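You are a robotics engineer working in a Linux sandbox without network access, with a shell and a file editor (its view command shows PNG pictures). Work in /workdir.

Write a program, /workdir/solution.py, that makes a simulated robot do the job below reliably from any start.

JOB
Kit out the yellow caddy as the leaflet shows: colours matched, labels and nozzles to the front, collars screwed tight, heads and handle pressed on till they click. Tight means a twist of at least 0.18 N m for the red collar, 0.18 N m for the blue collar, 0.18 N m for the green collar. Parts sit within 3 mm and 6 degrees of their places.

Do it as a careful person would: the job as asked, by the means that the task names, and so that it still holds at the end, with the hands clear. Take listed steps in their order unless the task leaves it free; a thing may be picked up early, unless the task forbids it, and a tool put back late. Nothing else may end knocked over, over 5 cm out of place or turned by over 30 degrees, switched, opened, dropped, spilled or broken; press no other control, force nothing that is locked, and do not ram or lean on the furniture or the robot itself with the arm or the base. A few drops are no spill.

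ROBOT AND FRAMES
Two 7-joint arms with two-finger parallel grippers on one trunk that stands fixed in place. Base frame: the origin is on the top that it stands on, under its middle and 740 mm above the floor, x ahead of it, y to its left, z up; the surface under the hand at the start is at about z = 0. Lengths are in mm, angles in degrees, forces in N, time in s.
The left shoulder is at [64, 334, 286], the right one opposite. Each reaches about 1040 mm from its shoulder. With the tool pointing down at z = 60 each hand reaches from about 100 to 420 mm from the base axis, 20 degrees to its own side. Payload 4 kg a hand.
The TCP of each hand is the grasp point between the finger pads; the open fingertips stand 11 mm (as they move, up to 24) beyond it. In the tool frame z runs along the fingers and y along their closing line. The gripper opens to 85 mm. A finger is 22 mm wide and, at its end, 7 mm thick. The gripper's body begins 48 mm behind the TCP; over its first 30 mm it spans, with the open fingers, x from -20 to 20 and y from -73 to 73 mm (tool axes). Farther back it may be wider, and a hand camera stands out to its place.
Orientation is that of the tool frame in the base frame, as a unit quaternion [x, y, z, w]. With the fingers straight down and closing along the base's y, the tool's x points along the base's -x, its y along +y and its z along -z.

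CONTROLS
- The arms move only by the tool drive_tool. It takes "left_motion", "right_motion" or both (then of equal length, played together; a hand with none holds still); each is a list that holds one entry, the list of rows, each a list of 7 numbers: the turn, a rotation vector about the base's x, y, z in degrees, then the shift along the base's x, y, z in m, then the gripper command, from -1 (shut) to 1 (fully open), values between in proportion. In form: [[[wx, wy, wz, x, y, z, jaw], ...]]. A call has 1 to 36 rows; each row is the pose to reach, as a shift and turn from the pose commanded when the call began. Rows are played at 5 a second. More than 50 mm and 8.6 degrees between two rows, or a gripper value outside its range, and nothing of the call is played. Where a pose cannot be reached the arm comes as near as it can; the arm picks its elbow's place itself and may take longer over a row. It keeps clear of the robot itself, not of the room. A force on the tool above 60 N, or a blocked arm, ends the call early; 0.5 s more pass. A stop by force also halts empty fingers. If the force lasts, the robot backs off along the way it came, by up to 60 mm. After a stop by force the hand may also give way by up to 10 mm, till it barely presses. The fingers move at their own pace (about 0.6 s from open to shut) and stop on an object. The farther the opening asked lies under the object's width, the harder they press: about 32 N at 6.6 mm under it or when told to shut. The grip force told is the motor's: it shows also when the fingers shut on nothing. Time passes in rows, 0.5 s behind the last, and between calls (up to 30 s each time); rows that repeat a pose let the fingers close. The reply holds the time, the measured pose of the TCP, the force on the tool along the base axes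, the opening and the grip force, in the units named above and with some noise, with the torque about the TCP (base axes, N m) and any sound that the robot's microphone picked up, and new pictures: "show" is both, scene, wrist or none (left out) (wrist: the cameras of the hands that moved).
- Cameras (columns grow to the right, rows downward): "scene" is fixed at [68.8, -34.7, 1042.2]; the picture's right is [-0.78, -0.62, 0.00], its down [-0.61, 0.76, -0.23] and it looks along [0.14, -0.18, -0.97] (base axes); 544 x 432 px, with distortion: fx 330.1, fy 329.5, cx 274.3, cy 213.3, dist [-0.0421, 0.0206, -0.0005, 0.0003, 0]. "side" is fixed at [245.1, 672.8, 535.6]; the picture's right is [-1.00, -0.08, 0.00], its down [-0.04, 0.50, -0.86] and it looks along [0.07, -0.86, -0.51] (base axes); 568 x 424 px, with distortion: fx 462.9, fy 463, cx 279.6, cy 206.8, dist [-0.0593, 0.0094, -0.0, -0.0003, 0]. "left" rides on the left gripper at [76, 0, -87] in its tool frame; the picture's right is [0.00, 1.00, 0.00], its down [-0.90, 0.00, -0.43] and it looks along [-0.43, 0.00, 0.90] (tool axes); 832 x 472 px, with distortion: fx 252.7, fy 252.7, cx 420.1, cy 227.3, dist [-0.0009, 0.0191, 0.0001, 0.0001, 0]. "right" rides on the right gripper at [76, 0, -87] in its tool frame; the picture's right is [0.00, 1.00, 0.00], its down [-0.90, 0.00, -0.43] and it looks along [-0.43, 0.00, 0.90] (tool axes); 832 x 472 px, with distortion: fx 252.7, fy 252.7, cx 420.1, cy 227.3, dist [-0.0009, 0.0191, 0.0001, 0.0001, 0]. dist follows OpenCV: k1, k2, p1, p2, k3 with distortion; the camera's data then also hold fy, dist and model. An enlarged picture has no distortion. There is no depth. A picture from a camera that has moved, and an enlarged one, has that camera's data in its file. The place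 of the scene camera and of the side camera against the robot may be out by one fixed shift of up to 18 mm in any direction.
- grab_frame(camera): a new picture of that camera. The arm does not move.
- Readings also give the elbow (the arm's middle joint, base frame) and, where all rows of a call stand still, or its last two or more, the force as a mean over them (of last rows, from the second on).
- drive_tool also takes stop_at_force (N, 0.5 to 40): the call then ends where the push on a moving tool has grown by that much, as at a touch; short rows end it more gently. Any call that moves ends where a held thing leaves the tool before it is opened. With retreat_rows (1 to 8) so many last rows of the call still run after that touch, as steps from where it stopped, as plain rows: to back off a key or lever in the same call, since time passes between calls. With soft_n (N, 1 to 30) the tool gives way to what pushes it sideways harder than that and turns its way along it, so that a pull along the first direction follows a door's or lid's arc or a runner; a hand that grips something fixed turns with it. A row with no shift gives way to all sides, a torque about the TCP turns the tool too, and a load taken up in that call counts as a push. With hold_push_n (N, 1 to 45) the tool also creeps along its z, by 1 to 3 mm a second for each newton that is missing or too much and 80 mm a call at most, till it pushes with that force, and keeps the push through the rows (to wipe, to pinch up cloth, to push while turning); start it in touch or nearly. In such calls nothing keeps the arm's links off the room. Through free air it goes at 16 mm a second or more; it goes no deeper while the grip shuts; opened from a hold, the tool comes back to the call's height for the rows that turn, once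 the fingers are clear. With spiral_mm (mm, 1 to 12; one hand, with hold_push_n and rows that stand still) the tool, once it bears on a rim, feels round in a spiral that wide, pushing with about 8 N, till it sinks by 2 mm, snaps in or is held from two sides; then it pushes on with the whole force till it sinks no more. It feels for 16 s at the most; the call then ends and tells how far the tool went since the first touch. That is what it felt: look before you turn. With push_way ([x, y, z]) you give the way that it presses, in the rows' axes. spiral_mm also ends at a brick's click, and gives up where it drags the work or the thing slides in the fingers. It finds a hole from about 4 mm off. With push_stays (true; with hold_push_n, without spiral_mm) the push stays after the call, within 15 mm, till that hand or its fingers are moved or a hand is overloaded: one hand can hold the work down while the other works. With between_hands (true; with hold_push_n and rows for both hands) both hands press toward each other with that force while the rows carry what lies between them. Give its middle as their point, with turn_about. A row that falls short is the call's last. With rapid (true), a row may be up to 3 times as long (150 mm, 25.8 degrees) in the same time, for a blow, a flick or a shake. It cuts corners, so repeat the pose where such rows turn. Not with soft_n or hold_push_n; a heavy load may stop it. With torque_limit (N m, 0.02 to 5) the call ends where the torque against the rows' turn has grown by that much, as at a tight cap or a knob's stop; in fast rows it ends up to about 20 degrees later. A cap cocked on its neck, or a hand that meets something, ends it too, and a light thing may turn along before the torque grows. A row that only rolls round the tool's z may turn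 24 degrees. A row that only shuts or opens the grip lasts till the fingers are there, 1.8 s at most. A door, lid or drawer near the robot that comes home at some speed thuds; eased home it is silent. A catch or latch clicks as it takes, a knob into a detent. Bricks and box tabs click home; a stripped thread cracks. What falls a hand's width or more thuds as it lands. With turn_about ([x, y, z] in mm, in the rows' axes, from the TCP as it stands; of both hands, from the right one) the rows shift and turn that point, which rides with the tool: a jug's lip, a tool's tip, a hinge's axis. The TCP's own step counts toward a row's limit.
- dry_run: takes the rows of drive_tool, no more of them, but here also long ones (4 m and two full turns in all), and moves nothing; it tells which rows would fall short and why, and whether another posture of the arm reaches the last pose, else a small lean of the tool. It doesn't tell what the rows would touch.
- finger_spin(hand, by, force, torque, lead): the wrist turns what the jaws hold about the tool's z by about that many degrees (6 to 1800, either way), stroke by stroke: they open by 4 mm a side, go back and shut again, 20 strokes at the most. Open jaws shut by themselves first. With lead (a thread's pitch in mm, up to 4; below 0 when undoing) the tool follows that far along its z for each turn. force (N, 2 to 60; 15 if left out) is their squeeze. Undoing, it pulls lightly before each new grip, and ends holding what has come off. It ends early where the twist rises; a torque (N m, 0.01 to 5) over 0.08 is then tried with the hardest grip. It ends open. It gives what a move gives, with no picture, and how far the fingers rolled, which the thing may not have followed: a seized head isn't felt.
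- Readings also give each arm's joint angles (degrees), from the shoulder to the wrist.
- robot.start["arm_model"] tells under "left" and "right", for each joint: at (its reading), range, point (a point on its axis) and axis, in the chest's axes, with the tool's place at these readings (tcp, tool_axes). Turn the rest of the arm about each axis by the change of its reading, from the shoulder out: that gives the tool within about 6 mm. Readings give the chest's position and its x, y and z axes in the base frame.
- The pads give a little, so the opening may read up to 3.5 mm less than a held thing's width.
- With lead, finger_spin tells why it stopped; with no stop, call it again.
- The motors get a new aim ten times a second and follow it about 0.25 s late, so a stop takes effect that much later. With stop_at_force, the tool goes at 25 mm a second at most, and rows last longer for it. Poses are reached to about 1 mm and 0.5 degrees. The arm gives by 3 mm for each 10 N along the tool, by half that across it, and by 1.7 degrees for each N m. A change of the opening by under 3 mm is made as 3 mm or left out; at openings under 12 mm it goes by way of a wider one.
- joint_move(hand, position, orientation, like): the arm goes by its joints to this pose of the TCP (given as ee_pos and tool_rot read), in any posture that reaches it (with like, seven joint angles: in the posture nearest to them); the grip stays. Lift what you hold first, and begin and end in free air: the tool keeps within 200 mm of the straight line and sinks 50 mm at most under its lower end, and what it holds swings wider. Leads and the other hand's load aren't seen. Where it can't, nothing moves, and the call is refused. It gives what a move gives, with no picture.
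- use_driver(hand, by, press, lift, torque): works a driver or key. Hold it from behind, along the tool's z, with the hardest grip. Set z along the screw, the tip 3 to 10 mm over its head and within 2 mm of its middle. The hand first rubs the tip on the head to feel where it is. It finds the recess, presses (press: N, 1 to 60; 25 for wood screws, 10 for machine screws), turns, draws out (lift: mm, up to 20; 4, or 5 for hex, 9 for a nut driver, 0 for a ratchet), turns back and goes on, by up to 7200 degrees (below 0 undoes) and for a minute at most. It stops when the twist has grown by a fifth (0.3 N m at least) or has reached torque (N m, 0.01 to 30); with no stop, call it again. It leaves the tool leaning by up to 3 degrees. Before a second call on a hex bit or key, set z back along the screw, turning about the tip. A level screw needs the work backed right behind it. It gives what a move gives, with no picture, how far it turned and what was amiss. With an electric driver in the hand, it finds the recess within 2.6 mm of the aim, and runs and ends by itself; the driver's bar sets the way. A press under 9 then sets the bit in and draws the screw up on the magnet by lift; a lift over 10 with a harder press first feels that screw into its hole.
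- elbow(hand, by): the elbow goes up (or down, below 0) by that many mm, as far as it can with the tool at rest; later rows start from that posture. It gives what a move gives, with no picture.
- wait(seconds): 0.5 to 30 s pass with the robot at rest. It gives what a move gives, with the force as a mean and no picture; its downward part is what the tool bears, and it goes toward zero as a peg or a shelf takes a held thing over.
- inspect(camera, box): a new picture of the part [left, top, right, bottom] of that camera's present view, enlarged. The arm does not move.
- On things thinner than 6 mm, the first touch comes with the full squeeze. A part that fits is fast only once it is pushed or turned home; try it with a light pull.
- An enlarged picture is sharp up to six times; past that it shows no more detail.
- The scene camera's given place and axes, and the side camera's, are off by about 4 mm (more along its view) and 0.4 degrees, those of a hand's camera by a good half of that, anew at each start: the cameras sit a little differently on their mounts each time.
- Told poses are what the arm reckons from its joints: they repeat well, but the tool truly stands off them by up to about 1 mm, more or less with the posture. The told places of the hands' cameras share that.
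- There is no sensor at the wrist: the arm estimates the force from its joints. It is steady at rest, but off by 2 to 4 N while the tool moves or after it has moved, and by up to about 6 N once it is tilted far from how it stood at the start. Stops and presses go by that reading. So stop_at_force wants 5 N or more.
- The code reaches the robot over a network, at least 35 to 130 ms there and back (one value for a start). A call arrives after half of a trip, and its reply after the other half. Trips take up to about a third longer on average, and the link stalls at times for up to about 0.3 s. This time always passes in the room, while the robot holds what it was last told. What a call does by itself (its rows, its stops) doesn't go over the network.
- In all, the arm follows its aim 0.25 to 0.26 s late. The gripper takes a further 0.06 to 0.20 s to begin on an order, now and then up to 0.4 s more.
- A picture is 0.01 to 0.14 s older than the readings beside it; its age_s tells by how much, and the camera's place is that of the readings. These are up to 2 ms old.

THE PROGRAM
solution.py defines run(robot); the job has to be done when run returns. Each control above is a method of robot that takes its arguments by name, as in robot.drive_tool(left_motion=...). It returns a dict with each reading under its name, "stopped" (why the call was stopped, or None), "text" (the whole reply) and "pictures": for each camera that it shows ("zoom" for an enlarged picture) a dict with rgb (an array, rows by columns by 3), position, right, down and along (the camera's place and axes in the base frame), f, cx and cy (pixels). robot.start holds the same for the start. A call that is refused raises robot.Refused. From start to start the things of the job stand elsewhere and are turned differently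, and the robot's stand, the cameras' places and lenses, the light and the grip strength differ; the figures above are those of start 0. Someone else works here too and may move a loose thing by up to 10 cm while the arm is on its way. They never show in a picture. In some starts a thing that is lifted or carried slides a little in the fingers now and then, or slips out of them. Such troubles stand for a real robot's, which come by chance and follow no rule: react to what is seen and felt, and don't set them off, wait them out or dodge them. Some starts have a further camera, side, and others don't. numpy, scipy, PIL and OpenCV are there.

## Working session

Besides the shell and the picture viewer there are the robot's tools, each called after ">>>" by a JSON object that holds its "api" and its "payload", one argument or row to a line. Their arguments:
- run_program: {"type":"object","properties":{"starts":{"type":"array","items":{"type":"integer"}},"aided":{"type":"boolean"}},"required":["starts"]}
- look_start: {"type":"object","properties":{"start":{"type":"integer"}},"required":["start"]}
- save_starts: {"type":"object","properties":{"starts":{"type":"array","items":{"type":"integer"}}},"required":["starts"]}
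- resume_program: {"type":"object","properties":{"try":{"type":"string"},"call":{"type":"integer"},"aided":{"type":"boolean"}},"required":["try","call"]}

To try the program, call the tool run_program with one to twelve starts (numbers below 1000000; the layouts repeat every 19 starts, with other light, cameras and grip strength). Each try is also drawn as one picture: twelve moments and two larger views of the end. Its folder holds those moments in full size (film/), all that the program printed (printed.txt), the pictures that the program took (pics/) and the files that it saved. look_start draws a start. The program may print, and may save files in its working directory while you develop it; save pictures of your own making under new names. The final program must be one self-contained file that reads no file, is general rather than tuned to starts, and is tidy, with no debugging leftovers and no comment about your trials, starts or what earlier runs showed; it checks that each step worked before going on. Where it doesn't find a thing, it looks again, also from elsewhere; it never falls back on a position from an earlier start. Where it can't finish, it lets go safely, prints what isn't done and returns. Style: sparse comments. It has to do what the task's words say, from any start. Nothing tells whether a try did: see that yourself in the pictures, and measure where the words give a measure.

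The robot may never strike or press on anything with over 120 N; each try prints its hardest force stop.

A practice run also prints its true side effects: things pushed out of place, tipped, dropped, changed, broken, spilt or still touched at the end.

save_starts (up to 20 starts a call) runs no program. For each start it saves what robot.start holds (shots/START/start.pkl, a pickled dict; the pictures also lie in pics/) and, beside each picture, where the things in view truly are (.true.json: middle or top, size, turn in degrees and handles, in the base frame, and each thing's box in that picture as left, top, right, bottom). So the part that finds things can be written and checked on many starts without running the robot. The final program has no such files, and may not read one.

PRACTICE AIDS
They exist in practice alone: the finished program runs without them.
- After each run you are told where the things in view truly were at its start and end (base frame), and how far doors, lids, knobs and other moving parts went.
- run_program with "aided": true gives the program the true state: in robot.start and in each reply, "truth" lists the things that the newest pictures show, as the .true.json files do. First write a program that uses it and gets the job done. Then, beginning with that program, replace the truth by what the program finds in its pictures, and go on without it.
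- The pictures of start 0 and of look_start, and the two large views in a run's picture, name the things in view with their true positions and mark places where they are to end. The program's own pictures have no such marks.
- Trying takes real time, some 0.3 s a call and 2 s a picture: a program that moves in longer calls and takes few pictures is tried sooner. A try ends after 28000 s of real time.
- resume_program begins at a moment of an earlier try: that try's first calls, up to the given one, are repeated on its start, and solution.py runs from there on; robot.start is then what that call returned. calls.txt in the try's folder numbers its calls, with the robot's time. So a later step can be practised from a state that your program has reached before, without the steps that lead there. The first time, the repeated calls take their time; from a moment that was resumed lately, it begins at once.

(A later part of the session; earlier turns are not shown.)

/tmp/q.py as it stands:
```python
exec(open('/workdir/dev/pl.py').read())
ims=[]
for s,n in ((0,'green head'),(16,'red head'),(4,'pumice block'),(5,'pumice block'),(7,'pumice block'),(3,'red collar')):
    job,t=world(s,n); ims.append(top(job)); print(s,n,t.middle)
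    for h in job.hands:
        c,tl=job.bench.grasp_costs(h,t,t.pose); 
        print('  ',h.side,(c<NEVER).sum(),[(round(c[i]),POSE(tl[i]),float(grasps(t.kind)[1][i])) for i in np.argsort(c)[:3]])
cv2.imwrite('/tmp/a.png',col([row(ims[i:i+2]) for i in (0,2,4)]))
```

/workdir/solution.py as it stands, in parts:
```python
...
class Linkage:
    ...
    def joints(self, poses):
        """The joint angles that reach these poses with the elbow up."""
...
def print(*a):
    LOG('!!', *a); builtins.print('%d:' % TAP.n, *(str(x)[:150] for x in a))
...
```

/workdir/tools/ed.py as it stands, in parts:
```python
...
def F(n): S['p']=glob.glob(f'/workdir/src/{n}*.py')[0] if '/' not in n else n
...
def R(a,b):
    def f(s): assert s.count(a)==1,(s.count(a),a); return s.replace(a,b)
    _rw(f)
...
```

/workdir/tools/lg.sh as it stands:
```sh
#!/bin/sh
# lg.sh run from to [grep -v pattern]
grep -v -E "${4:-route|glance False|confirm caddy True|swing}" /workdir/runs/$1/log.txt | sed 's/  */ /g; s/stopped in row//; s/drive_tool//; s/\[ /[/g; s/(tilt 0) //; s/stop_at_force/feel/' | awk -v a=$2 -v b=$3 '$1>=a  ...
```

```bash
cd /workdir; grep -l "fell short" runs/02[4-7]*/log.txt; tools/lg.sh 029_start93 1112 1180 "glance|spot" | cut -c1-250; cat tools/q.py
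```

```text
runs/027_start72/log.txt
1112 elbow {'hand': 'right', 'by': 92.22338109912906} -30.0 None
1115 check_hold red head at [244.3 150.1 222.1] yaw -93 lean 1.0 ERR [1.3 0.1 -0.9] -0.5 (tilt 2) sup 0.84 [-0.6 -0.1 -0.5 0.3 0.6 0.9]
1116 confirm caddy True at [284.3 59.2 27.5] yaw -95 lean 0.0 ERR [-3.7 1.2 -1.5] -2.7 sup 0.68
1116 confirm red collar True at [254.4 150.7 146.6] yaw -95 lean 0.3 ERR [1.4 -0.3 0.6] -0.0 sup 0.82
1119 .  {'feel': 7} right [243.9, 143.4, 198.7] F [-0.2, 0.4, -7.6] w 74.1 []
1121 install ======== red head done=False
1121 transfer red head right (253 151 211|-5 0) w 24.0/40.0 c 0
1121 route right (253 151 281|-5 0) cost 24 z [242.2 281. ] q3 -25
1123 elbow {'hand': 'right', 'by': 97.70917782213401} 56.8 None
1124 .  {} right [263.9, 132.9, 269.4] F [1.6, -1.2, -3.5] w 85.1 ["right hand out of reach, approached as far as the arm can: row 3 (row 3: the arm would meet the robot's body; short by 6.0 mm and 8.
1126 elbow {'hand': 'right', 'by': 109.36116006968753} 37.2 None
1126 !! Setback: the right hand fell short
1126 transfer red head right (253 151 211|175 0) w 24.0/40.0 c 0
1126 route right (253 151 281|175 0) cost 24 z [245.4 281. ] q3 37
1128 elbow {'hand': 'right', 'by': 73.9439225146363} 47.0 None
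1130 elbow {'hand': 'right', 'by': 77.66642725550714} 34.4 None
1131 inspect red head True at [242.7 152.9 169.1] yaw -94 lean 0.8 ERR [0.7 0.9 0.1] 0.6 (tilt 3) sup 0.70
1131 transfer red head right (251 152 195|176 1) w 24.0/40.0 c 0
1131 route right (251 151 265|176 1) cost 3 z [281.3 264.7] q3 34
1133 elbow {'hand': 'right', 'by': 70.38103205640289} 23.7 None
1134 inspect red head True at [243.3 152.6 168. ] yaw -95 lean 0.8 ERR [1.3 0.6 -1. ] 0.3 (tilt 3) sup 0.76
1136 .  {'feel': 12} right [251.4, 152.0, 193.5] F [0.1, -2.1, -1.4] w 39.6 []
1137 take red head w 23.9 q [86. 35. 29.9 83. 161.5 -66.1 -58.1]
1139 .  {'hold_push_n': 25} right [252.5, 155.1, 193.0] F [-2.1, -7.7, 24.9] w 23.9 []
1140 .  {'hold_push_n': 35} right [252.9, 154.8, 192.4] F [-3.8, -10.6, 35.0] w 23.9 []
1141 .  {'hold_push_n': 45} right [254.2, 154.5, 180.8] F [-2.0, -12.2, 45.3] w 23.7 []
1142 .  {'hold_push_n': 45} right [254.3, 154.3, 180.7] F [-2.7, -12.9, 44.9] w 23.7 []
1143 .  {'hold_push_n': 4} right [253.9, 153.6, 180.7] F [1.6, -2.8, 3.8] w 23.7 []
1146 elbow {'hand': 'right', 'by': 66.94198186978106} 27.5 None
1149 .  {'feel': 7} right [254.8, 154.3, 223.8] F [1.9, -0.4, -1.1] w 0.0 [' 8 (right hand): FORCE']
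1150 .  {'hold_push_n': 25} right [256.0, 155.6, 223.5] F [0.2, -4.2, 25.1] w 0.0 []
1151 .  {'hold_push_n': 35} right [256.3, 156.5, 223.5] F [-0.6, -5.3, 36.3] w 0.0 []
1152 .  {'hold_push_n': 45} right [256.4, 157.6, 223.4] F [-1.0, -6.7, 45.7] w 0.0 []
1153 .  {'hold_push_n': 45} right [256.4, 157.8, 223.4] F [-0.6, -6.4, 45.3] w 0.0 []
1154 .  {'hold_push_n': 4} right [255.1, 154.6, 223.8] F [3.3, -1.3, 3.2] w 0.0 []
1156 elbow {'hand': 'right', 'by': 60.03679861174747} 16.0 None
1159 confirm caddy True at [288.8 57.7 27.5] yaw -92 lean 0.0 ERR [0.8 -0.3 -1.5] 0.2 sup 0.71
1159 inspect red head True at [242.8 153.4 169. ] yaw -95 lean 0.5 ERR [-0.2 -0.6 -0. ] 0.4 (tilt 2) sup 0.70
1159 install ======== red head done=True
1159 transfer brush right (461 -19 107|-30 0) w 18.3/34.3 c 0
1159 route right (461 -19 280|-30 0) cost 14 z [289.9 280. ] q3 16
1161 elbow {'hand': 'right', 'by': 75.45154922217147} 12.3 None
1163 elbow {'hand': 'right', 'by': 147.4697686503714} 35.9 None
1164 .  {} right [434.8, 2.2, 281.7] F [1.9, -0.8, -1.6] w 85.1 ['right hand out of reach, approached as far as the arm can: row 7 (row 7: joint 6, 7 at its end (1 is at the shoulder); short by 4.0 mm
1166 elbow {'hand': 'right', 'by': 246.77233422302214} 33.2 None
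1166 !! Setback: the right hand fell short
1166 route right (370 -330 420|-0 10) cost 12 z [383.4 420. ] q3 33
1168 elbow {'hand': 'right', 'by': 96.8349643650896} 9.4 None
1170 elbow {'hand': 'right', 'by': 102.7366874670158} 16.1 None
1173 REFUSED joint_move it found no way there; nothing moved
1173 !! Setback: it found no way there; nothing moved
1174 REFUSED joint_move it found no way there; nothing moved
1174 !! Setback: it found no way there; nothing moved
1175 swing right (370 -330 420|-0 10)
import pickle,sys,numpy as np
from scipy.spatial.transform import Rotation as Ro
np.set_printoptions(precision=0,suppress=True,linewidth=200)
f=open(f'/workdir/runs/{sys.argv[1]}/replies.pkl','rb')
for i in range(int(sys.argv[3])+1):
    n,kw,r=pickle.load(f)
    if i<int(sys.argv[2]) or n=='inspect': continue
    if isinstance(r,str): print(i,n,'REFUSED',r[:200]); continue
    h=kw.get('hand') or ('left' if 'left_motion' in kw else 'right'); M=Ro.from_quat(r[h+'_tool_rot']).as_matrix(); I=lambda a:' '.join('%d'%round(x) for x in a)
    ex=[l[:int(sys.argv[4]) if len(sys.argv)>4 else 200] for l in r['text'].split('\n') if not l.startswith(("left_","right_","chest","clock","hardest","stops so")) and "joints allow" not in l]
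    print(i,h[0],n[:5],'(',I(r[h+'_ee_pos']),'|',I(np.degrees([np.arctan2(M[1,0],M[0,0]),np.arccos(min(1,-M[2,2]))])),') q',I(r[h+'_joint angles']),'el',I(r[h+'_elbow']),'w',r[h+'_width'],*ex)
```

```bash
cd /workdir; python3 tools/q.py 027_start72 109 116 300;  python3 tools/q.py 027_start72 155 162 300; tools/lg.sh 027_start72 95 175 "glance|spot|caddy" | cut -c1-150
```

```text
109 l drive ( 425 309 148 | 102 0 ) q 17 20 18 116 -9 45 -96 el 202 292 680 w 54.1
110 l drive ( 425 309 220 | 102 0 ) q 19 13 20 109 -5 58 -99 el 155 303 695 w 54.1
111 l drive ( 427 281 270 | 94 0 ) q 22 11 17 102 -3 68 -98 el 137 305 699 w 54.1
112 l drive ( 420 197 275 | 72 0 ) q 28 12 10 99 -2 69 -90 el 143 292 697 w 54.1
113 l drive ( 259 -56 292 | -1 0 ) q 53 19 -13 87 4 75 -66 el 146 225 684 w 54.1
114 l drive ( 262 -57 191 | -1 1 ) q 54 24 -12 99 6 57 -68 el 167 195 670 w 54.1
115 l drive ( 328 11 269 | 21 1 ) q 45 18 -6 92 2 71 -72 el 155 243 686 w 54.1
116 l drive ( 398 120 279 | 49 0 ) q 34 14 3 96 -1 71 -80 el 149 277 694 w 54.1
155 l drive ( 420 158 97 | -120 0 ) q 14 31 -16 112 13 39 82 el 268 285 649 w 54.1
156 l drive ( 420 158 148 | -120 0 ) q 12 25 -19 109 11 48 84 el 234 300 668 w 54.1
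157 l drive ( 345 67 279 | -147 0 ) q 18 15 -31 96 8 70 96 el 164 302 693 w 54.1
158 l drive ( 252 -47 206 | 179 0 ) q 36 27 -39 98 19 62 101 el 214 227 664 w 54.1
159 l elbow ( 252 -47 206 | 179 0 ) q 46 24 -23 99 10 60 109 el 179 215 673 w 54.1 left hand out of reach, approached as far as the arm can: row 1
160 l drive ( 254 -50 191 | 179 1 ) q 46 24 -23 101 11 56 108 el 183 212 671 w 54.1
161 l drive ( 305 24 266 | -161 1 ) q 36 16 -20 96 5 70 104 el 156 267 691 w 54.1
162 l drive ( 398 138 277 | -126 0 ) q 24 13 -6 97 2 70 95 el 149 295 696 w 54.1
95 .  {} left [257.2, -147.7, 275.2] F [1.4, -0.1, -1.0] w 0.0 ['heard: thud', ' 10 (left hand): the held thing left the tool; the commanded pose is n
95 !! Setback: the green bottle slipped out
95 transfer blue bottle left (425 310 97|101 0) w 54.0/70.0 c 0
95 route left (425 310 280|101 0) cost 12 z [275.2 280. ] q3 -12
100 route left (425 310 167|101 0) cost 2 z [279.4 186.6] q3 20
104 confirm blue bottle True at [425.2 308.8 71.2] yaw 12 lean 0.0 ERR [0.2 -0.2 1.2] -0.1 sup 0.79
106 .  {'feel': 12} left [425.4, 308.6, 96.4] F [1.6, -1.0, -1.4] w 70.4 []
107 take blue bottle w 54.1 q [15. 26.3 15.8 119.5 -12. 35.3 -92.6]
109 route left (259 -55 173|-1 0) cost 10 z [267.8 292.7] q3 18
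115 !! Setback: the left hand fell short
115 route left (425 161 161|60 0) cost 5 z [328.6 260.7] q3 -6
120 check_hold blue bottle at [419.3 159.8 130.5] yaw -30 lean 0.5 ERR [-0.7 -0.2 -1.5] 0.0 (tilt 1) sup 0.72 [-0.7 -0.1 -0.4 -0.2 0.5 -0. ]
122 .  {'feel': 7} left [420.5, 160.0, 94.5] F [1.5, 0.7, -1.6] w 54.1 [' 10 (left hand): FORCE']
124 route left (482 267 320|60 0) cost 3 z [164.1 320. ] q3 6
130 route left (445 -26 320|10 0) cost 5 z [319.3 320. ] q3 11
135 route left (546 20 320|45 0) cost 3 z [320.3 320. ] q3 -6
137 route left (408 282 320|95 0) cost 11 z [320.4 320. ] q3 3
141 route left (357 51 320|-120 0) cost 20 z [320.2 320. ] q3 17
148 transfer blue bottle left (419 158 97|-120 0) w 54.0/70.0 c 0
148 route left (419 158 280|-120 0) cost 1 z [320.2 280. ] q3 -26
150 route left (419 158 167|-120 0) cost 0 z [280. 186.6] q3 -22
152 confirm blue bottle True at [419.7 158.6 71.2] yaw -30 lean 0.0 ERR [0.7 0.6 1.2] -0.0 sup 0.71
154 .  {'feel': 12} left [419.5, 158.6, 96.2] F [-0.8, -1.8, 1.2] w 70.4 []
155 take blue bottle w 54.1 q [13.6 30.6 -16.3 112.1 13.1 39.4 82.1]
156 route left (252 -47 173|179 0) cost 6 z [268.2 292.6] q3 -19
159 elbow {'hand': 'left', 'by': 91.6711580978504} -23.4 None
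161 !! Setback: the left hand fell short
161 route left (415 158 161|-120 0) cost 5 z [325.8 260.6] q3 -20
166 check_hold blue bottle at [420.4 159.2 130.6] yaw -30 lean 1.6 ERR [1.4 1.2 -1.4] 0.4 (tilt 2) sup 0.82 [-0.2 -0. -0.2 1. 0.9 -0.2]
169 .  {'feel': 7} left [420.2, 158.7, 94.4] F [0.6, 0.6, -0.1] w 54.1 [' 10 (left hand): FORCE']
171 route left (370 330 420|-0 10) cost 13 z [184.6 420. ] q3 -6
```

```bash
cd /workdir; cat > /tmp/e.py <<'E'
from ed import *
F('50')
R("if abs(hand.joints[2]) > 8:","if hand.winding > 8:")
R("if abs(hand.joints[2]) > 100 and not hand.held:","if hand.winding > 100 and not hand.held:")
F('40')
R('''    def read(self, reply):''','''    @property
    def winding(self):
        """How far the upper arm or the forearm is rolled."""
        return np.abs(self.joints[[2, 4]]).max()

    def read(self, reply):''')
E
PYTHONPATH=tools python3 /tmp/e.py; cat src/10_mesh.py src/30_view.py; ./build.sh; awk 'length>120' solution.py | wc -l;  awk 'length>130' solution.py | wc -l; python3 -m pyflakes solution.py; python3 -m pycodestyle --version
```

```text
# ---------------------------------------------------------------- shapes

def ring(hx, hy, r, z, n=6):
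    """A rounded rectangle at height z."""
    a = (np.arange(4 * n) + 0.5) * np.pi / (2 * n)
    c, s = np.cos(a), np.sin(a)
    reach = r / np.sqrt(c[0]) if n > 1 else r / c[0]
    return np.c_[np.sign(c) * (hx - r) + reach * c, np.sign(s) * (hy - r) + reach * s, np.full(4 * n, z)]


def lathe(*profile, n=6):
    return np.array([ring(r, r, r, z, n) for r, z in profile])


def capped(rings):
    rings = np.asarray(rings, float)
    ends = [r.mean(0) + 1e-4 * (r - r.mean(0)) for r in (rings[0], rings[-1])]
    return np.array([ends[0], *rings, ends[1]])


def block(hx, hy, z0, z1, r=0.1, n=1):
    return capped([ring(hx, hy, r, z0, n), ring(hx, hy, r, z1, n)])


def slab(outline, half, bevel=0.0):
    """An outline in the y-z plane, drawn out along x."""
    y, z = np.transpose(outline).astype(float)
    outer = np.c_[y, z][::int(np.sign(np.sum(y * np.roll(z, -1) - z * np.roll(y, -1))))]
    inner = outer + bevel * unit(np.roll(outer, -1, 0) - np.roll(outer, 1, 0))[:, ::-1] * [-1, 1]
    layers = {-half: inner, bevel - half: outer, half - bevel: outer, half: inner}
    return capped([np.insert(points, 0, x, 1) for x, points in layers.items()])


def distances(points, solids, overhangs=True):
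    """From points to the nearest of some rounded boxes; without overhangs, the boxes reach down to the ground."""
    def corner(u, v):
        return np.sqrt(np.maximum(u, 0) ** 2 + np.maximum(v, 0) ** 2) + np.minimum(np.maximum(u, v), 0)

    px, py, pz = np.moveaxis(points, -1, 0).astype(np.float32, order="C")
    nearest = np.inf
    for x, y, z0, z1, hx, hy, r in np.asarray(solids).tolist():
        flat = corner(np.abs(px - x) + (r - hx), np.abs(py - y) + (r - hy)) - r
        nearest = np.minimum(nearest, corner(flat, np.maximum(pz - z1, z0 - pz) if overhangs else pz - z1))
    return nearest


class Mesh:
    """Surfaces lofted through stacks of rings, with the edges that a camera can see on them."""

    def __init__(self, *lofts, lines=()):
        quads, ends, sides = [], [], []
        for rings in lofts:
            after = np.roll(rings, -1, 1)
            faces = np.stack([rings[:-1], after[:-1], after[1:], rings[1:]], 2)
            number = sum(map(len, quads)) + np.arange(faces[..., 0, 0].size).reshape(faces.shape[:2])
            padded = np.vstack([number[:1], number, number[-1:]])
            quads.append(faces.reshape(-1, 4, 3))
            ends += [np.stack([rings, after], 2), np.stack([rings[:-1], rings[1:]], 2)]
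            sides += [np.stack([padded[:-1], padded[1:]], 2), np.stack([np.roll(number, 1, 1), number], 2)]
        self.quads = np.vstack(quads)
        self.ends = np.vstack([e.reshape(-1, 2, 3) for e in ends])
        self.sides = np.vstack([s.reshape(-1, 2) for s in sides])
        cross = np.cross(self.quads[:, 2] - self.quads[:, 0], self.quads[:, 3] - self.quads[:, 1])
        self.normals, self.areas = unit(cross), np.linalg.norm(cross, axis=1) / 2
        self.sharp = (np.einsum("ij,ij->i", *self.normals[self.sides.T]) < 0.62) | np.equal(*self.sides.T)
        for z in lines:
            self.sharp |= np.abs(self.ends[:, :, 2] - z).max(1) < 0.01
        self.corners = self.quads.reshape(-1, 3)
        self.low, self.high = self.corners.min(0), self.corners.max(0)
        self.middle = (self.low + self.high) / 2
        self.radius = np.linalg.norm(self.corners - self.middle, axis=1).max()

    def hides(self, eye, points, slack=1.0):
        """Which of the points lie behind this mesh, seen from eye (all in the mesh's frame)."""
        quads = self.quads - eye
        depth = np.einsum("ij,ij->i", self.normals, quads[:, 0])
        front = (depth < 0) & (self.areas > 0.3)
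        quads, rays = quads[front], points - eye
        walls = unit(np.cross(quads, np.roll(quads, -1, 1))).astype(np.float32)
        ways = unit(rays).astype(np.float32)
        inside = np.ones((len(points), len(quads)), bool)
        for k in range(4):
            inside &= ways @ walls[:, k].T <= 1e-7
        i, j = np.nonzero(inside)
        hit = depth[front][j] / np.minimum(np.einsum("ij,ij->i", ways[i], self.normals[front][j]), -1e-6)
        hidden = np.zeros(len(points), bool)
        hidden[i[hit < np.linalg.norm(rays[i], axis=1) - slack]] = True
        return hidden

    def marks(self, eye, spacing):
        """Edge numbers and fractions of points along the outlines and creases that face eye."""
        front = (np.einsum("ij,ij->i", self.normals, self.quads[:, 0] - eye) < 0)[self.sides]
        shown = np.nonzero((front[:, 0] != front[:, 1]) | (self.sharp & front.any(1)))[0]
        run = np.r_[0, np.cumsum(np.linalg.norm(np.diff(self.ends[shown], axis=1)[:, 0], axis=1))]
        along = np.arange(spacing / 2, run[-1], spacing)
        k = np.searchsorted(run, along) - 1
        return shown[k], (along - run[k]) / (run[k + 1] - run[k])

    def edges(self, eye, spacing):
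        number, part = self.marks(eye, spacing)
        a, b = self.ends[number, 0], self.ends[number, 1]
        points = a + part[:, None] * (b - a)
        seen = ~self.hides(eye, points)
        return points[seen], unit(b - a)[seen]


# ---------------------------------------------------------------- pictures

HUES = {"red": (-25, -12, 11, 17), "orange": (12, 17, 29, 35), "yellow": (31, 37, 56, 68),
        "green": (75, 95, 160, 175), "blue": (192, 204, 234, 244)}


def ramp(value, zero, one):
    return np.clip((value - zero) / (one - zero), 0, 1)


def blur(image, sigma):
    return cv2.GaussianBlur(image, (0, 0), sigma)


def colour_cast(rgb):
    rgb = blur(rgb.astype(np.float32), 2)[::4, ::4].reshape(-1, 3) + 1
    lit = rgb[(rgb.mean(1) > np.median(rgb)) & (rgb.max(1) < 245)]
    return np.median(lit / lit.mean(1, keepdims=True), axis=0)


def camera_pose(picture):
    pose = shift(*picture["position"])
    pose[:3, :3] = Rotation.from_matrix(np.transpose([picture[axis] for axis in ("right", "down", "along")])).as_matrix()
    return pose


class View:
    """An enlarged picture from a hand's camera, with that camera's pose."""

    def __init__(self, picture, tool, width, mount, cast):
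        self.f, self.centre = picture["f"], np.array([picture["cx"], picture["cy"]])
        self.rgb = np.clip(picture["rgb"] / cast, 0, 255).astype(np.uint8)
        self.size = np.array(self.rgb.shape[1::-1])
        self.told, self.tool, self.width = camera_pose(picture), tool, width
        self.pose = self.told @ mount
        self.clear = np.ones(self.rgb.shape[:2], np.uint8)
        for piece in gripper_outline(width):
            corners = np.clip(self.project(apply(tool, piece)), -20000, 20000).astype(np.int32)
            cv2.fillConvexPoly(self.clear, cv2.convexHull(corners), 0)
        self.clear = cv2.erode(self.clear, None, iterations=int(2 + self.f / 130))
        self.masks = {}
        self.tones = np.uint16(1000 * np.log(blur(self.rgb.astype(np.float32), 0.8) + 20))
        # Like pictures taken with the hand elsewhere: only edges that show in all of them count.
        self.twins = []

    @property
    def eye(self):
        return self.pose[:3, 3]

    def project(self, points):
        local = (points - self.eye) @ self.pose[:3, :3]
        return self.centre + self.f * local[..., :2] / np.maximum(local[..., 2:], 1e-3)

    def scale(self, points):
        """Pixels per mm at these points."""
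        return self.f / np.maximum((points - self.eye) @ self.pose[:3, 2], 30)

    def framed(self, points):
        pixels = self.project(points)
        return ((pixels > 3) & (pixels < self.size - 4)).all(-1)

    def at(self, image, points):
        column, row = np.clip(np.round(self.project(points)), 0, self.size - 1).astype(int).T
        return image[row, column]

    def shows(self, points, screens=()):
        """Which points are in the picture and not behind the gripper or the given things."""
        seen = self.framed(points) & (self.at(self.clear, points) > 0)
        for thing in screens:
            seen[seen] = ~thing.hides(self.eye, points[seen])
        return seen

    def mask(self, colour):
        """How well each pixel fits a colour or a finish, from 0 to 255."""
        if colour not in self.masks:
            rgb = blur(self.rgb.astype(np.float32), 0.7)
            hue, saturation, value = cv2.split(cv2.cvtColor(rgb, cv2.COLOR_RGB2HSV))
            vivid = ramp(saturation * value / (value + 12), 0.14, 0.26)
            light = value / np.percentile(value[::4, ::4][self.clear[::4, ::4] >= self.clear.max()] + 1, 75)
            if colour in HUES:
                a, b, c, d = HUES[colour]
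                hue = (hue - a) % 360 + a
                fit = vivid * ramp(hue, a, b) * ramp(hue, d, c)
            elif colour == "speckled":
                size = min(1.0, 0.75 * self.eye[2] / self.f)
                small = cv2.resize(np.log1p(light), None, fx=size, fy=size, interpolation=cv2.INTER_AREA)
                rough = np.sqrt(np.abs(cv2.medianBlur(cv2.cornerMinEigenVal(small, 3), 5)))
                fit = (1 - vivid) * cv2.resize(ramp(rough, 0.011, 0.023), tuple(self.size))
            elif colour == "slender":
                disc = cv2.getStructuringElement(cv2.MORPH_ELLIPSE, [int(13 * self.f / self.eye[2]) | 1] * 2)
                ridge = cv2.morphologyEx(self.tones.min(2), cv2.MORPH_TOPHAT, disc) / 1000
                fit = self.mask("white") / 255 * ramp(ridge, 0.025, 0.08)
            else:
                fit = (1 - vivid) * ramp(light, *((0.7, 0.5) if colour == "dark" else (0.4, 0.6)))
            self.masks[colour] = (255 * fit * self.clear).astype(np.uint8)
        return self.masks[colour]


def sample(image, pixels):
    return cv2.remap(image, np.float32(pixels), None, cv2.INTER_LINEAR, borderMode=cv2.BORDER_REPLICATE)


class Probes:
    """Short search lines across a model's edges in one picture."""

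    def __init__(self, view, points, ways, reach):
        pixels = view.project(points)
        along = view.project(points + 0.1 * ways) - pixels
        self.scale = np.median(view.scale(points))
        along = unit(along)
        across = along[:, ::-1] * [1, -1]
        self.points = points
        self.slope = np.stack([np.einsum("ij,ij->i", view.project(points + 0.1 * e) - pixels, across) * 10
                               for e in np.eye(3)], 1)
        self.half = int(np.clip(reach * self.scale, 4, 70)) + 2
        line = pixels[:, None] + np.arange(-self.half - 1, self.half + 2)[:, None] * across[:, None]
        line, along = np.float32(line), np.float32(along[:, None])
        tones = np.float32([sum(sample(each.tones, line + k * along) for k in (-2.7, -0.9, 0.9, 2.7))
                            for each in (view, *view.twins)]) / 4000
        steep = np.sqrt(np.square(tones[:, :, 2:] - tones[:, :, :-2]) @ np.ones(3, np.float32)).min(0) / 2
        before, here, after = steep[:, :-2], steep[:, 1:-1], steep[:, 2:]
        peak = (here > before) & (here >= after)
        self.offsets = np.arange(1 - self.half, self.half) + peak * (after - before) / np.maximum(
            2 * (2 * here - before - after), 1e-9)
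        self.strength = peak * here ** 2 / (here ** 2 + 0.03 ** 2) * np.sqrt(here / (steep.max(1, keepdims=True) + 1e-9))

    def pull(self, moved, width):
        """For probes whose edges have moved so many pixels: the way to the picture's edge, and its weight."""
        miss = self.offsets - moved[:, None]
        weight = self.strength * np.exp(-0.5 * (miss / max(width * self.scale, 0.8)) ** 2)
        best = np.arange(len(miss)), weight.argmax(1)
        return miss[best], weight[best]

    def jacobian(self, frame):
        """How the edges move in the picture for shifts along and turns round a frame's axes."""
        return np.c_[self.slope @ frame[:3, :3], np.radians(np.cross(self.points - frame[:3, 3], self.slope)) @ frame[:3, :3]]
1902 solution.py
43
6
python3.13: No module named pyflakes
python3.13: No module named pycodestyle
```

```bash
cd /workdir; awk 'length>120 {print FILENAME":"FNR":"$0}' src/*.py | sed 's/src\///; s/_[a-z]*.py//'; python3 - <<'E'
import ast,re,collections
s=open('/workdir/solution.py').read(); t=ast.parse(s)
loads=collections.Counter(); stores=set()
for n in ast.walk(t):
    if isinstance(n,ast.Name): (loads.update([n.id]) if isinstance(n.ctx,ast.Load) else stores.add(n.id))
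    elif isinstance(n,ast.Attribute): (loads.update([n.attr]) if isinstance(n.ctx,ast.Load) else stores.add(n.attr))
    elif isinstance(n,(ast.FunctionDef,ast.ClassDef)): stores.add(n.name)
print([x for x in stores if not loads[x]])
for f in ast.walk(t):
    if isinstance(f,ast.FunctionDef):
        L={n.id for n in ast.walk(f) if isinstance(n,ast.Name) and isinstance(n.ctx,ast.Load)}
        S={n.id for n in ast.walk(f) if isinstance(n,ast.Name) and not isinstance(n.ctx,ast.Load)}|{a.arg for a in f.args.args}
        if S-L-{'_'}: print(f.name,S-L-{'_'})
E
```

```text
00:55:    return (poses[:, :3].reshape(-1, 4) @ np.c_[points, np.ones(len(points))].T).reshape(len(poses), 3, -1).transpose(0, 2, 1)
15:93:    Mesh(capped(lathe((3, -127.5), (3, -32), (9.4, -22), (9.4, 0), (13, 0), (13, 2.3), (6, 2.3), (6, 28), (4.5, 30), n=4)),
15:106:    [((0, 0, 11), EX, 36, (9, 6.5, 4), 0), *[((0, 0, z), EX, 36, (4,), 80) for z in (6, 15)], ((0, 0, 10.5), EZ, 21, (4, -6), 80)],
15:135:    [((0, 0, z), axis, width, (18, 8, 3), cost) for z, cost in ((60, 0), (20, 80)) for axis, width in ((EX, 55), (EY, 26))],
15:213:    return np.array([[(12.7, -76), (half + 7.8, tip - 44)], [(55 + width / 11, -63 - width / 3.5), (half + 25, tip - 50)]])
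20:34:                  side * np.arccos(np.clip(rest[:, 2, 2], -1, 1)), np.arctan2(side * rest[:, 2, 1], -side * rest[:, 2, 0]))
20:39:        return self.shoulder + self.lengths[0] * np.c_[np.sin(bow) * np.cos(swing), np.sin(bow) * np.sin(swing), np.cos(bow)]
20:44:        cost = ramp(spare, np.array([30, 10, 1, 8, 1, 6, 40]), 0) ** 2 @ [20, 20, 0, 20, 0, 20, 50] + (joints[..., 4] / 25) ** 2
30:25:    pose[:3, :3] = Rotation.from_matrix(np.transpose([picture[axis] for axis in ("right", "down", "along")])).as_matrix()
30:127:        self.strength = peak * here ** 2 / (here ** 2 + 0.03 ** 2) * np.sqrt(here / (steep.max(1, keepdims=True) + 1e-9))
30:138:        return np.c_[self.slope @ frame[:3, :3], np.radians(np.cross(self.points - frame[:3, 3], self.slope)) @ frame[:3, :3]]
35:128:        return blur(np.minimum(np.dstack([mask, np.maximum(mask, parts)]), cv2.erode(alike, None, iterations=3)[..., None]), 2)
35:137:            self.warps[level] = np.array([np.max([self.warp(*pair, level) for pair in group], axis=0) for group in self.layers])
35:163:        peaks = np.argwhere((best == ndimage.maximum_filter(best, 9)) & (best > max(0.12 if len(kind.plain) else 0.21, 0.4 * best.max())))
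40:32:        self.width, self.joints, self.elbow = (np.array(reply[f"{self.side}_{name}"]) for name in ("width", "joint angles", "elbow"))
40:83:        return bool(self.play(line(self.pose, goal, max(pace, gap(self.pose, goal)[0] / 35)), stop_at_force=force)["stopped"])
40:100:        reply = self.read(self.robot.finger_spin(hand=self.side, by=angle, force=20, torque=torque, lead=np.copysign(4, angle)))
45:23:            poses = np.array([shift(*point) @ turn(axis, tilt) @ square @ turn(EZ, side) @ shift(z=depth - fingertip(width))
45:29:                balls = np.vstack([gripper_balls(width)[24:], *(gripper_balls(opening) - [0, 0, z, 0] for z in (0, 12, 25, 40))])
45:52:    loose = [(shift(z=rise + 20) @ turn(EX, tilt) @ shift(z=-20), 60 + 2 * rise) for rise in (3, 12) for tilt in (-3.5, 3.5)]
45:70:        self.ground = np.array([hand.linkage.shoulder[:2] + corner for hand in hands for corner in ((-150, -70), (-150, 70))])
45:113:            near = (z < top + reach) & (x > left - reach) & (x < right + reach) & (y > front - reach) & (y < back + reach)
45:154:                cost[live] += self.awkwardness(hand, poses, 1.5) + np.abs(hand.linkage.joints(poses) - hand.joints)[:, 6] / 90
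45:156:            balls = np.vstack([gripper_balls(opening), gripper_balls(opening - 8)[:24], gripper_balls(opening) - [0, 0, 30, 0],
45:187:        return np.min([self.grasp_costs(hand, thing, goal @ off)[0] + extra for off, extra in leeway(thing.kind)], axis=0)
45:193:            cost, tools = self.tool_costs(hand, hand.held, goal @ off, inverse(hand.hold)[None], np.minimum([hand.width + 8], WIDEST))
45:201:        hand, (local, width, _, _) = trial.hands[self.hands.index(hand)], (column[number] for column in grasps(thing.kind))
45:202:        hand.held, hand.hold, hand.width, hand.pose = thing, inverse(local), width, shift(z=MOUTH[thing.kind] + 20) @ tool
45:215:            return [(cost.min(), hand, cost.argmin(), picks[hand][1][cost.argmin()], stop) for hand, cost in costs.items()]
45:226:            used = np.array([sum(max(gap(stop, earlier)) < 25 for earlier in (thing.pose, *thing.stops)) for stop in stops])
45:288:            poses = np.array([shift(at.real, at.imag, z) @ turn(tip + t * (last_tip - tip)) @ pointing_down(0, 0, 0, yaw + t * twist)
45:297:                chosen = cheapest_path(costs.reshape(len(part), -1) + detours, jumps) + len(rises) * np.arange(len(part))
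45:301:                cost = np.linalg.norm(costs[chosen][~ends], 4) + 150 * ends.sum() ** 2 + part @ np.abs(rolls - usual) / 5
45:315:        poses = np.array([upright(*point[:2], 0, bearing + aside) @ pointing_down(away, 0, height, yaw, tilt) @ shift(-LENS[0, 3])
45:319:        cost += self.crowding(poses, gripper_balls(WIDEST), 40) + 200 * ramp(distances(sights, self.trunk).min(0), 40, 15)
50:16:        for name, kind, z in (("bottle", BOTTLE, 0), ("dip tube", TUBE, 140), ("collar", COLLAR, 124), ("head", HEAD, 145.5)):
50:51:            before, after = (pointing_down(380, hand.linkage.shoulder[1] / 2, 480, tipping(pose)[1]) for pose in (hand.pose, goal))
50:80:        for hand, pose in ((self.left, pointing_down(400, 40, 420, 180)), (self.right, pointing_down(340, -280, 400, 90)),
50:182:                if len(views) > 3 and self.spot(thing, views, place) and (not thing.kind.grips or self.make_sure(thing, views)):
50:206:            if bottle.kind is not BOTTLE or tilted(bottle) or bottle.label_votes[0] - bottle.label_votes[1:].max() > 0.6:
55:111:        slips = [thing.moved(pads @ shift(*slide) @ turn(EY, tilt) @ inverse(pads) @ taken) for slide in slides for tilt in tilts]
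55:202:            match = fitted(thing.moved(goal @ upright(0, 0, height, yaw)), views, others, play, goal, (2.5, 1.5, 0.8, 0.5))
55:206:        score, match = first([tried(0, SEATED), *(tried(height, PROUD) for height in {0, 5, LOOSE.get(thing.kind, 0)})], 1)[0]
['_']
put_down {'cost'}
```

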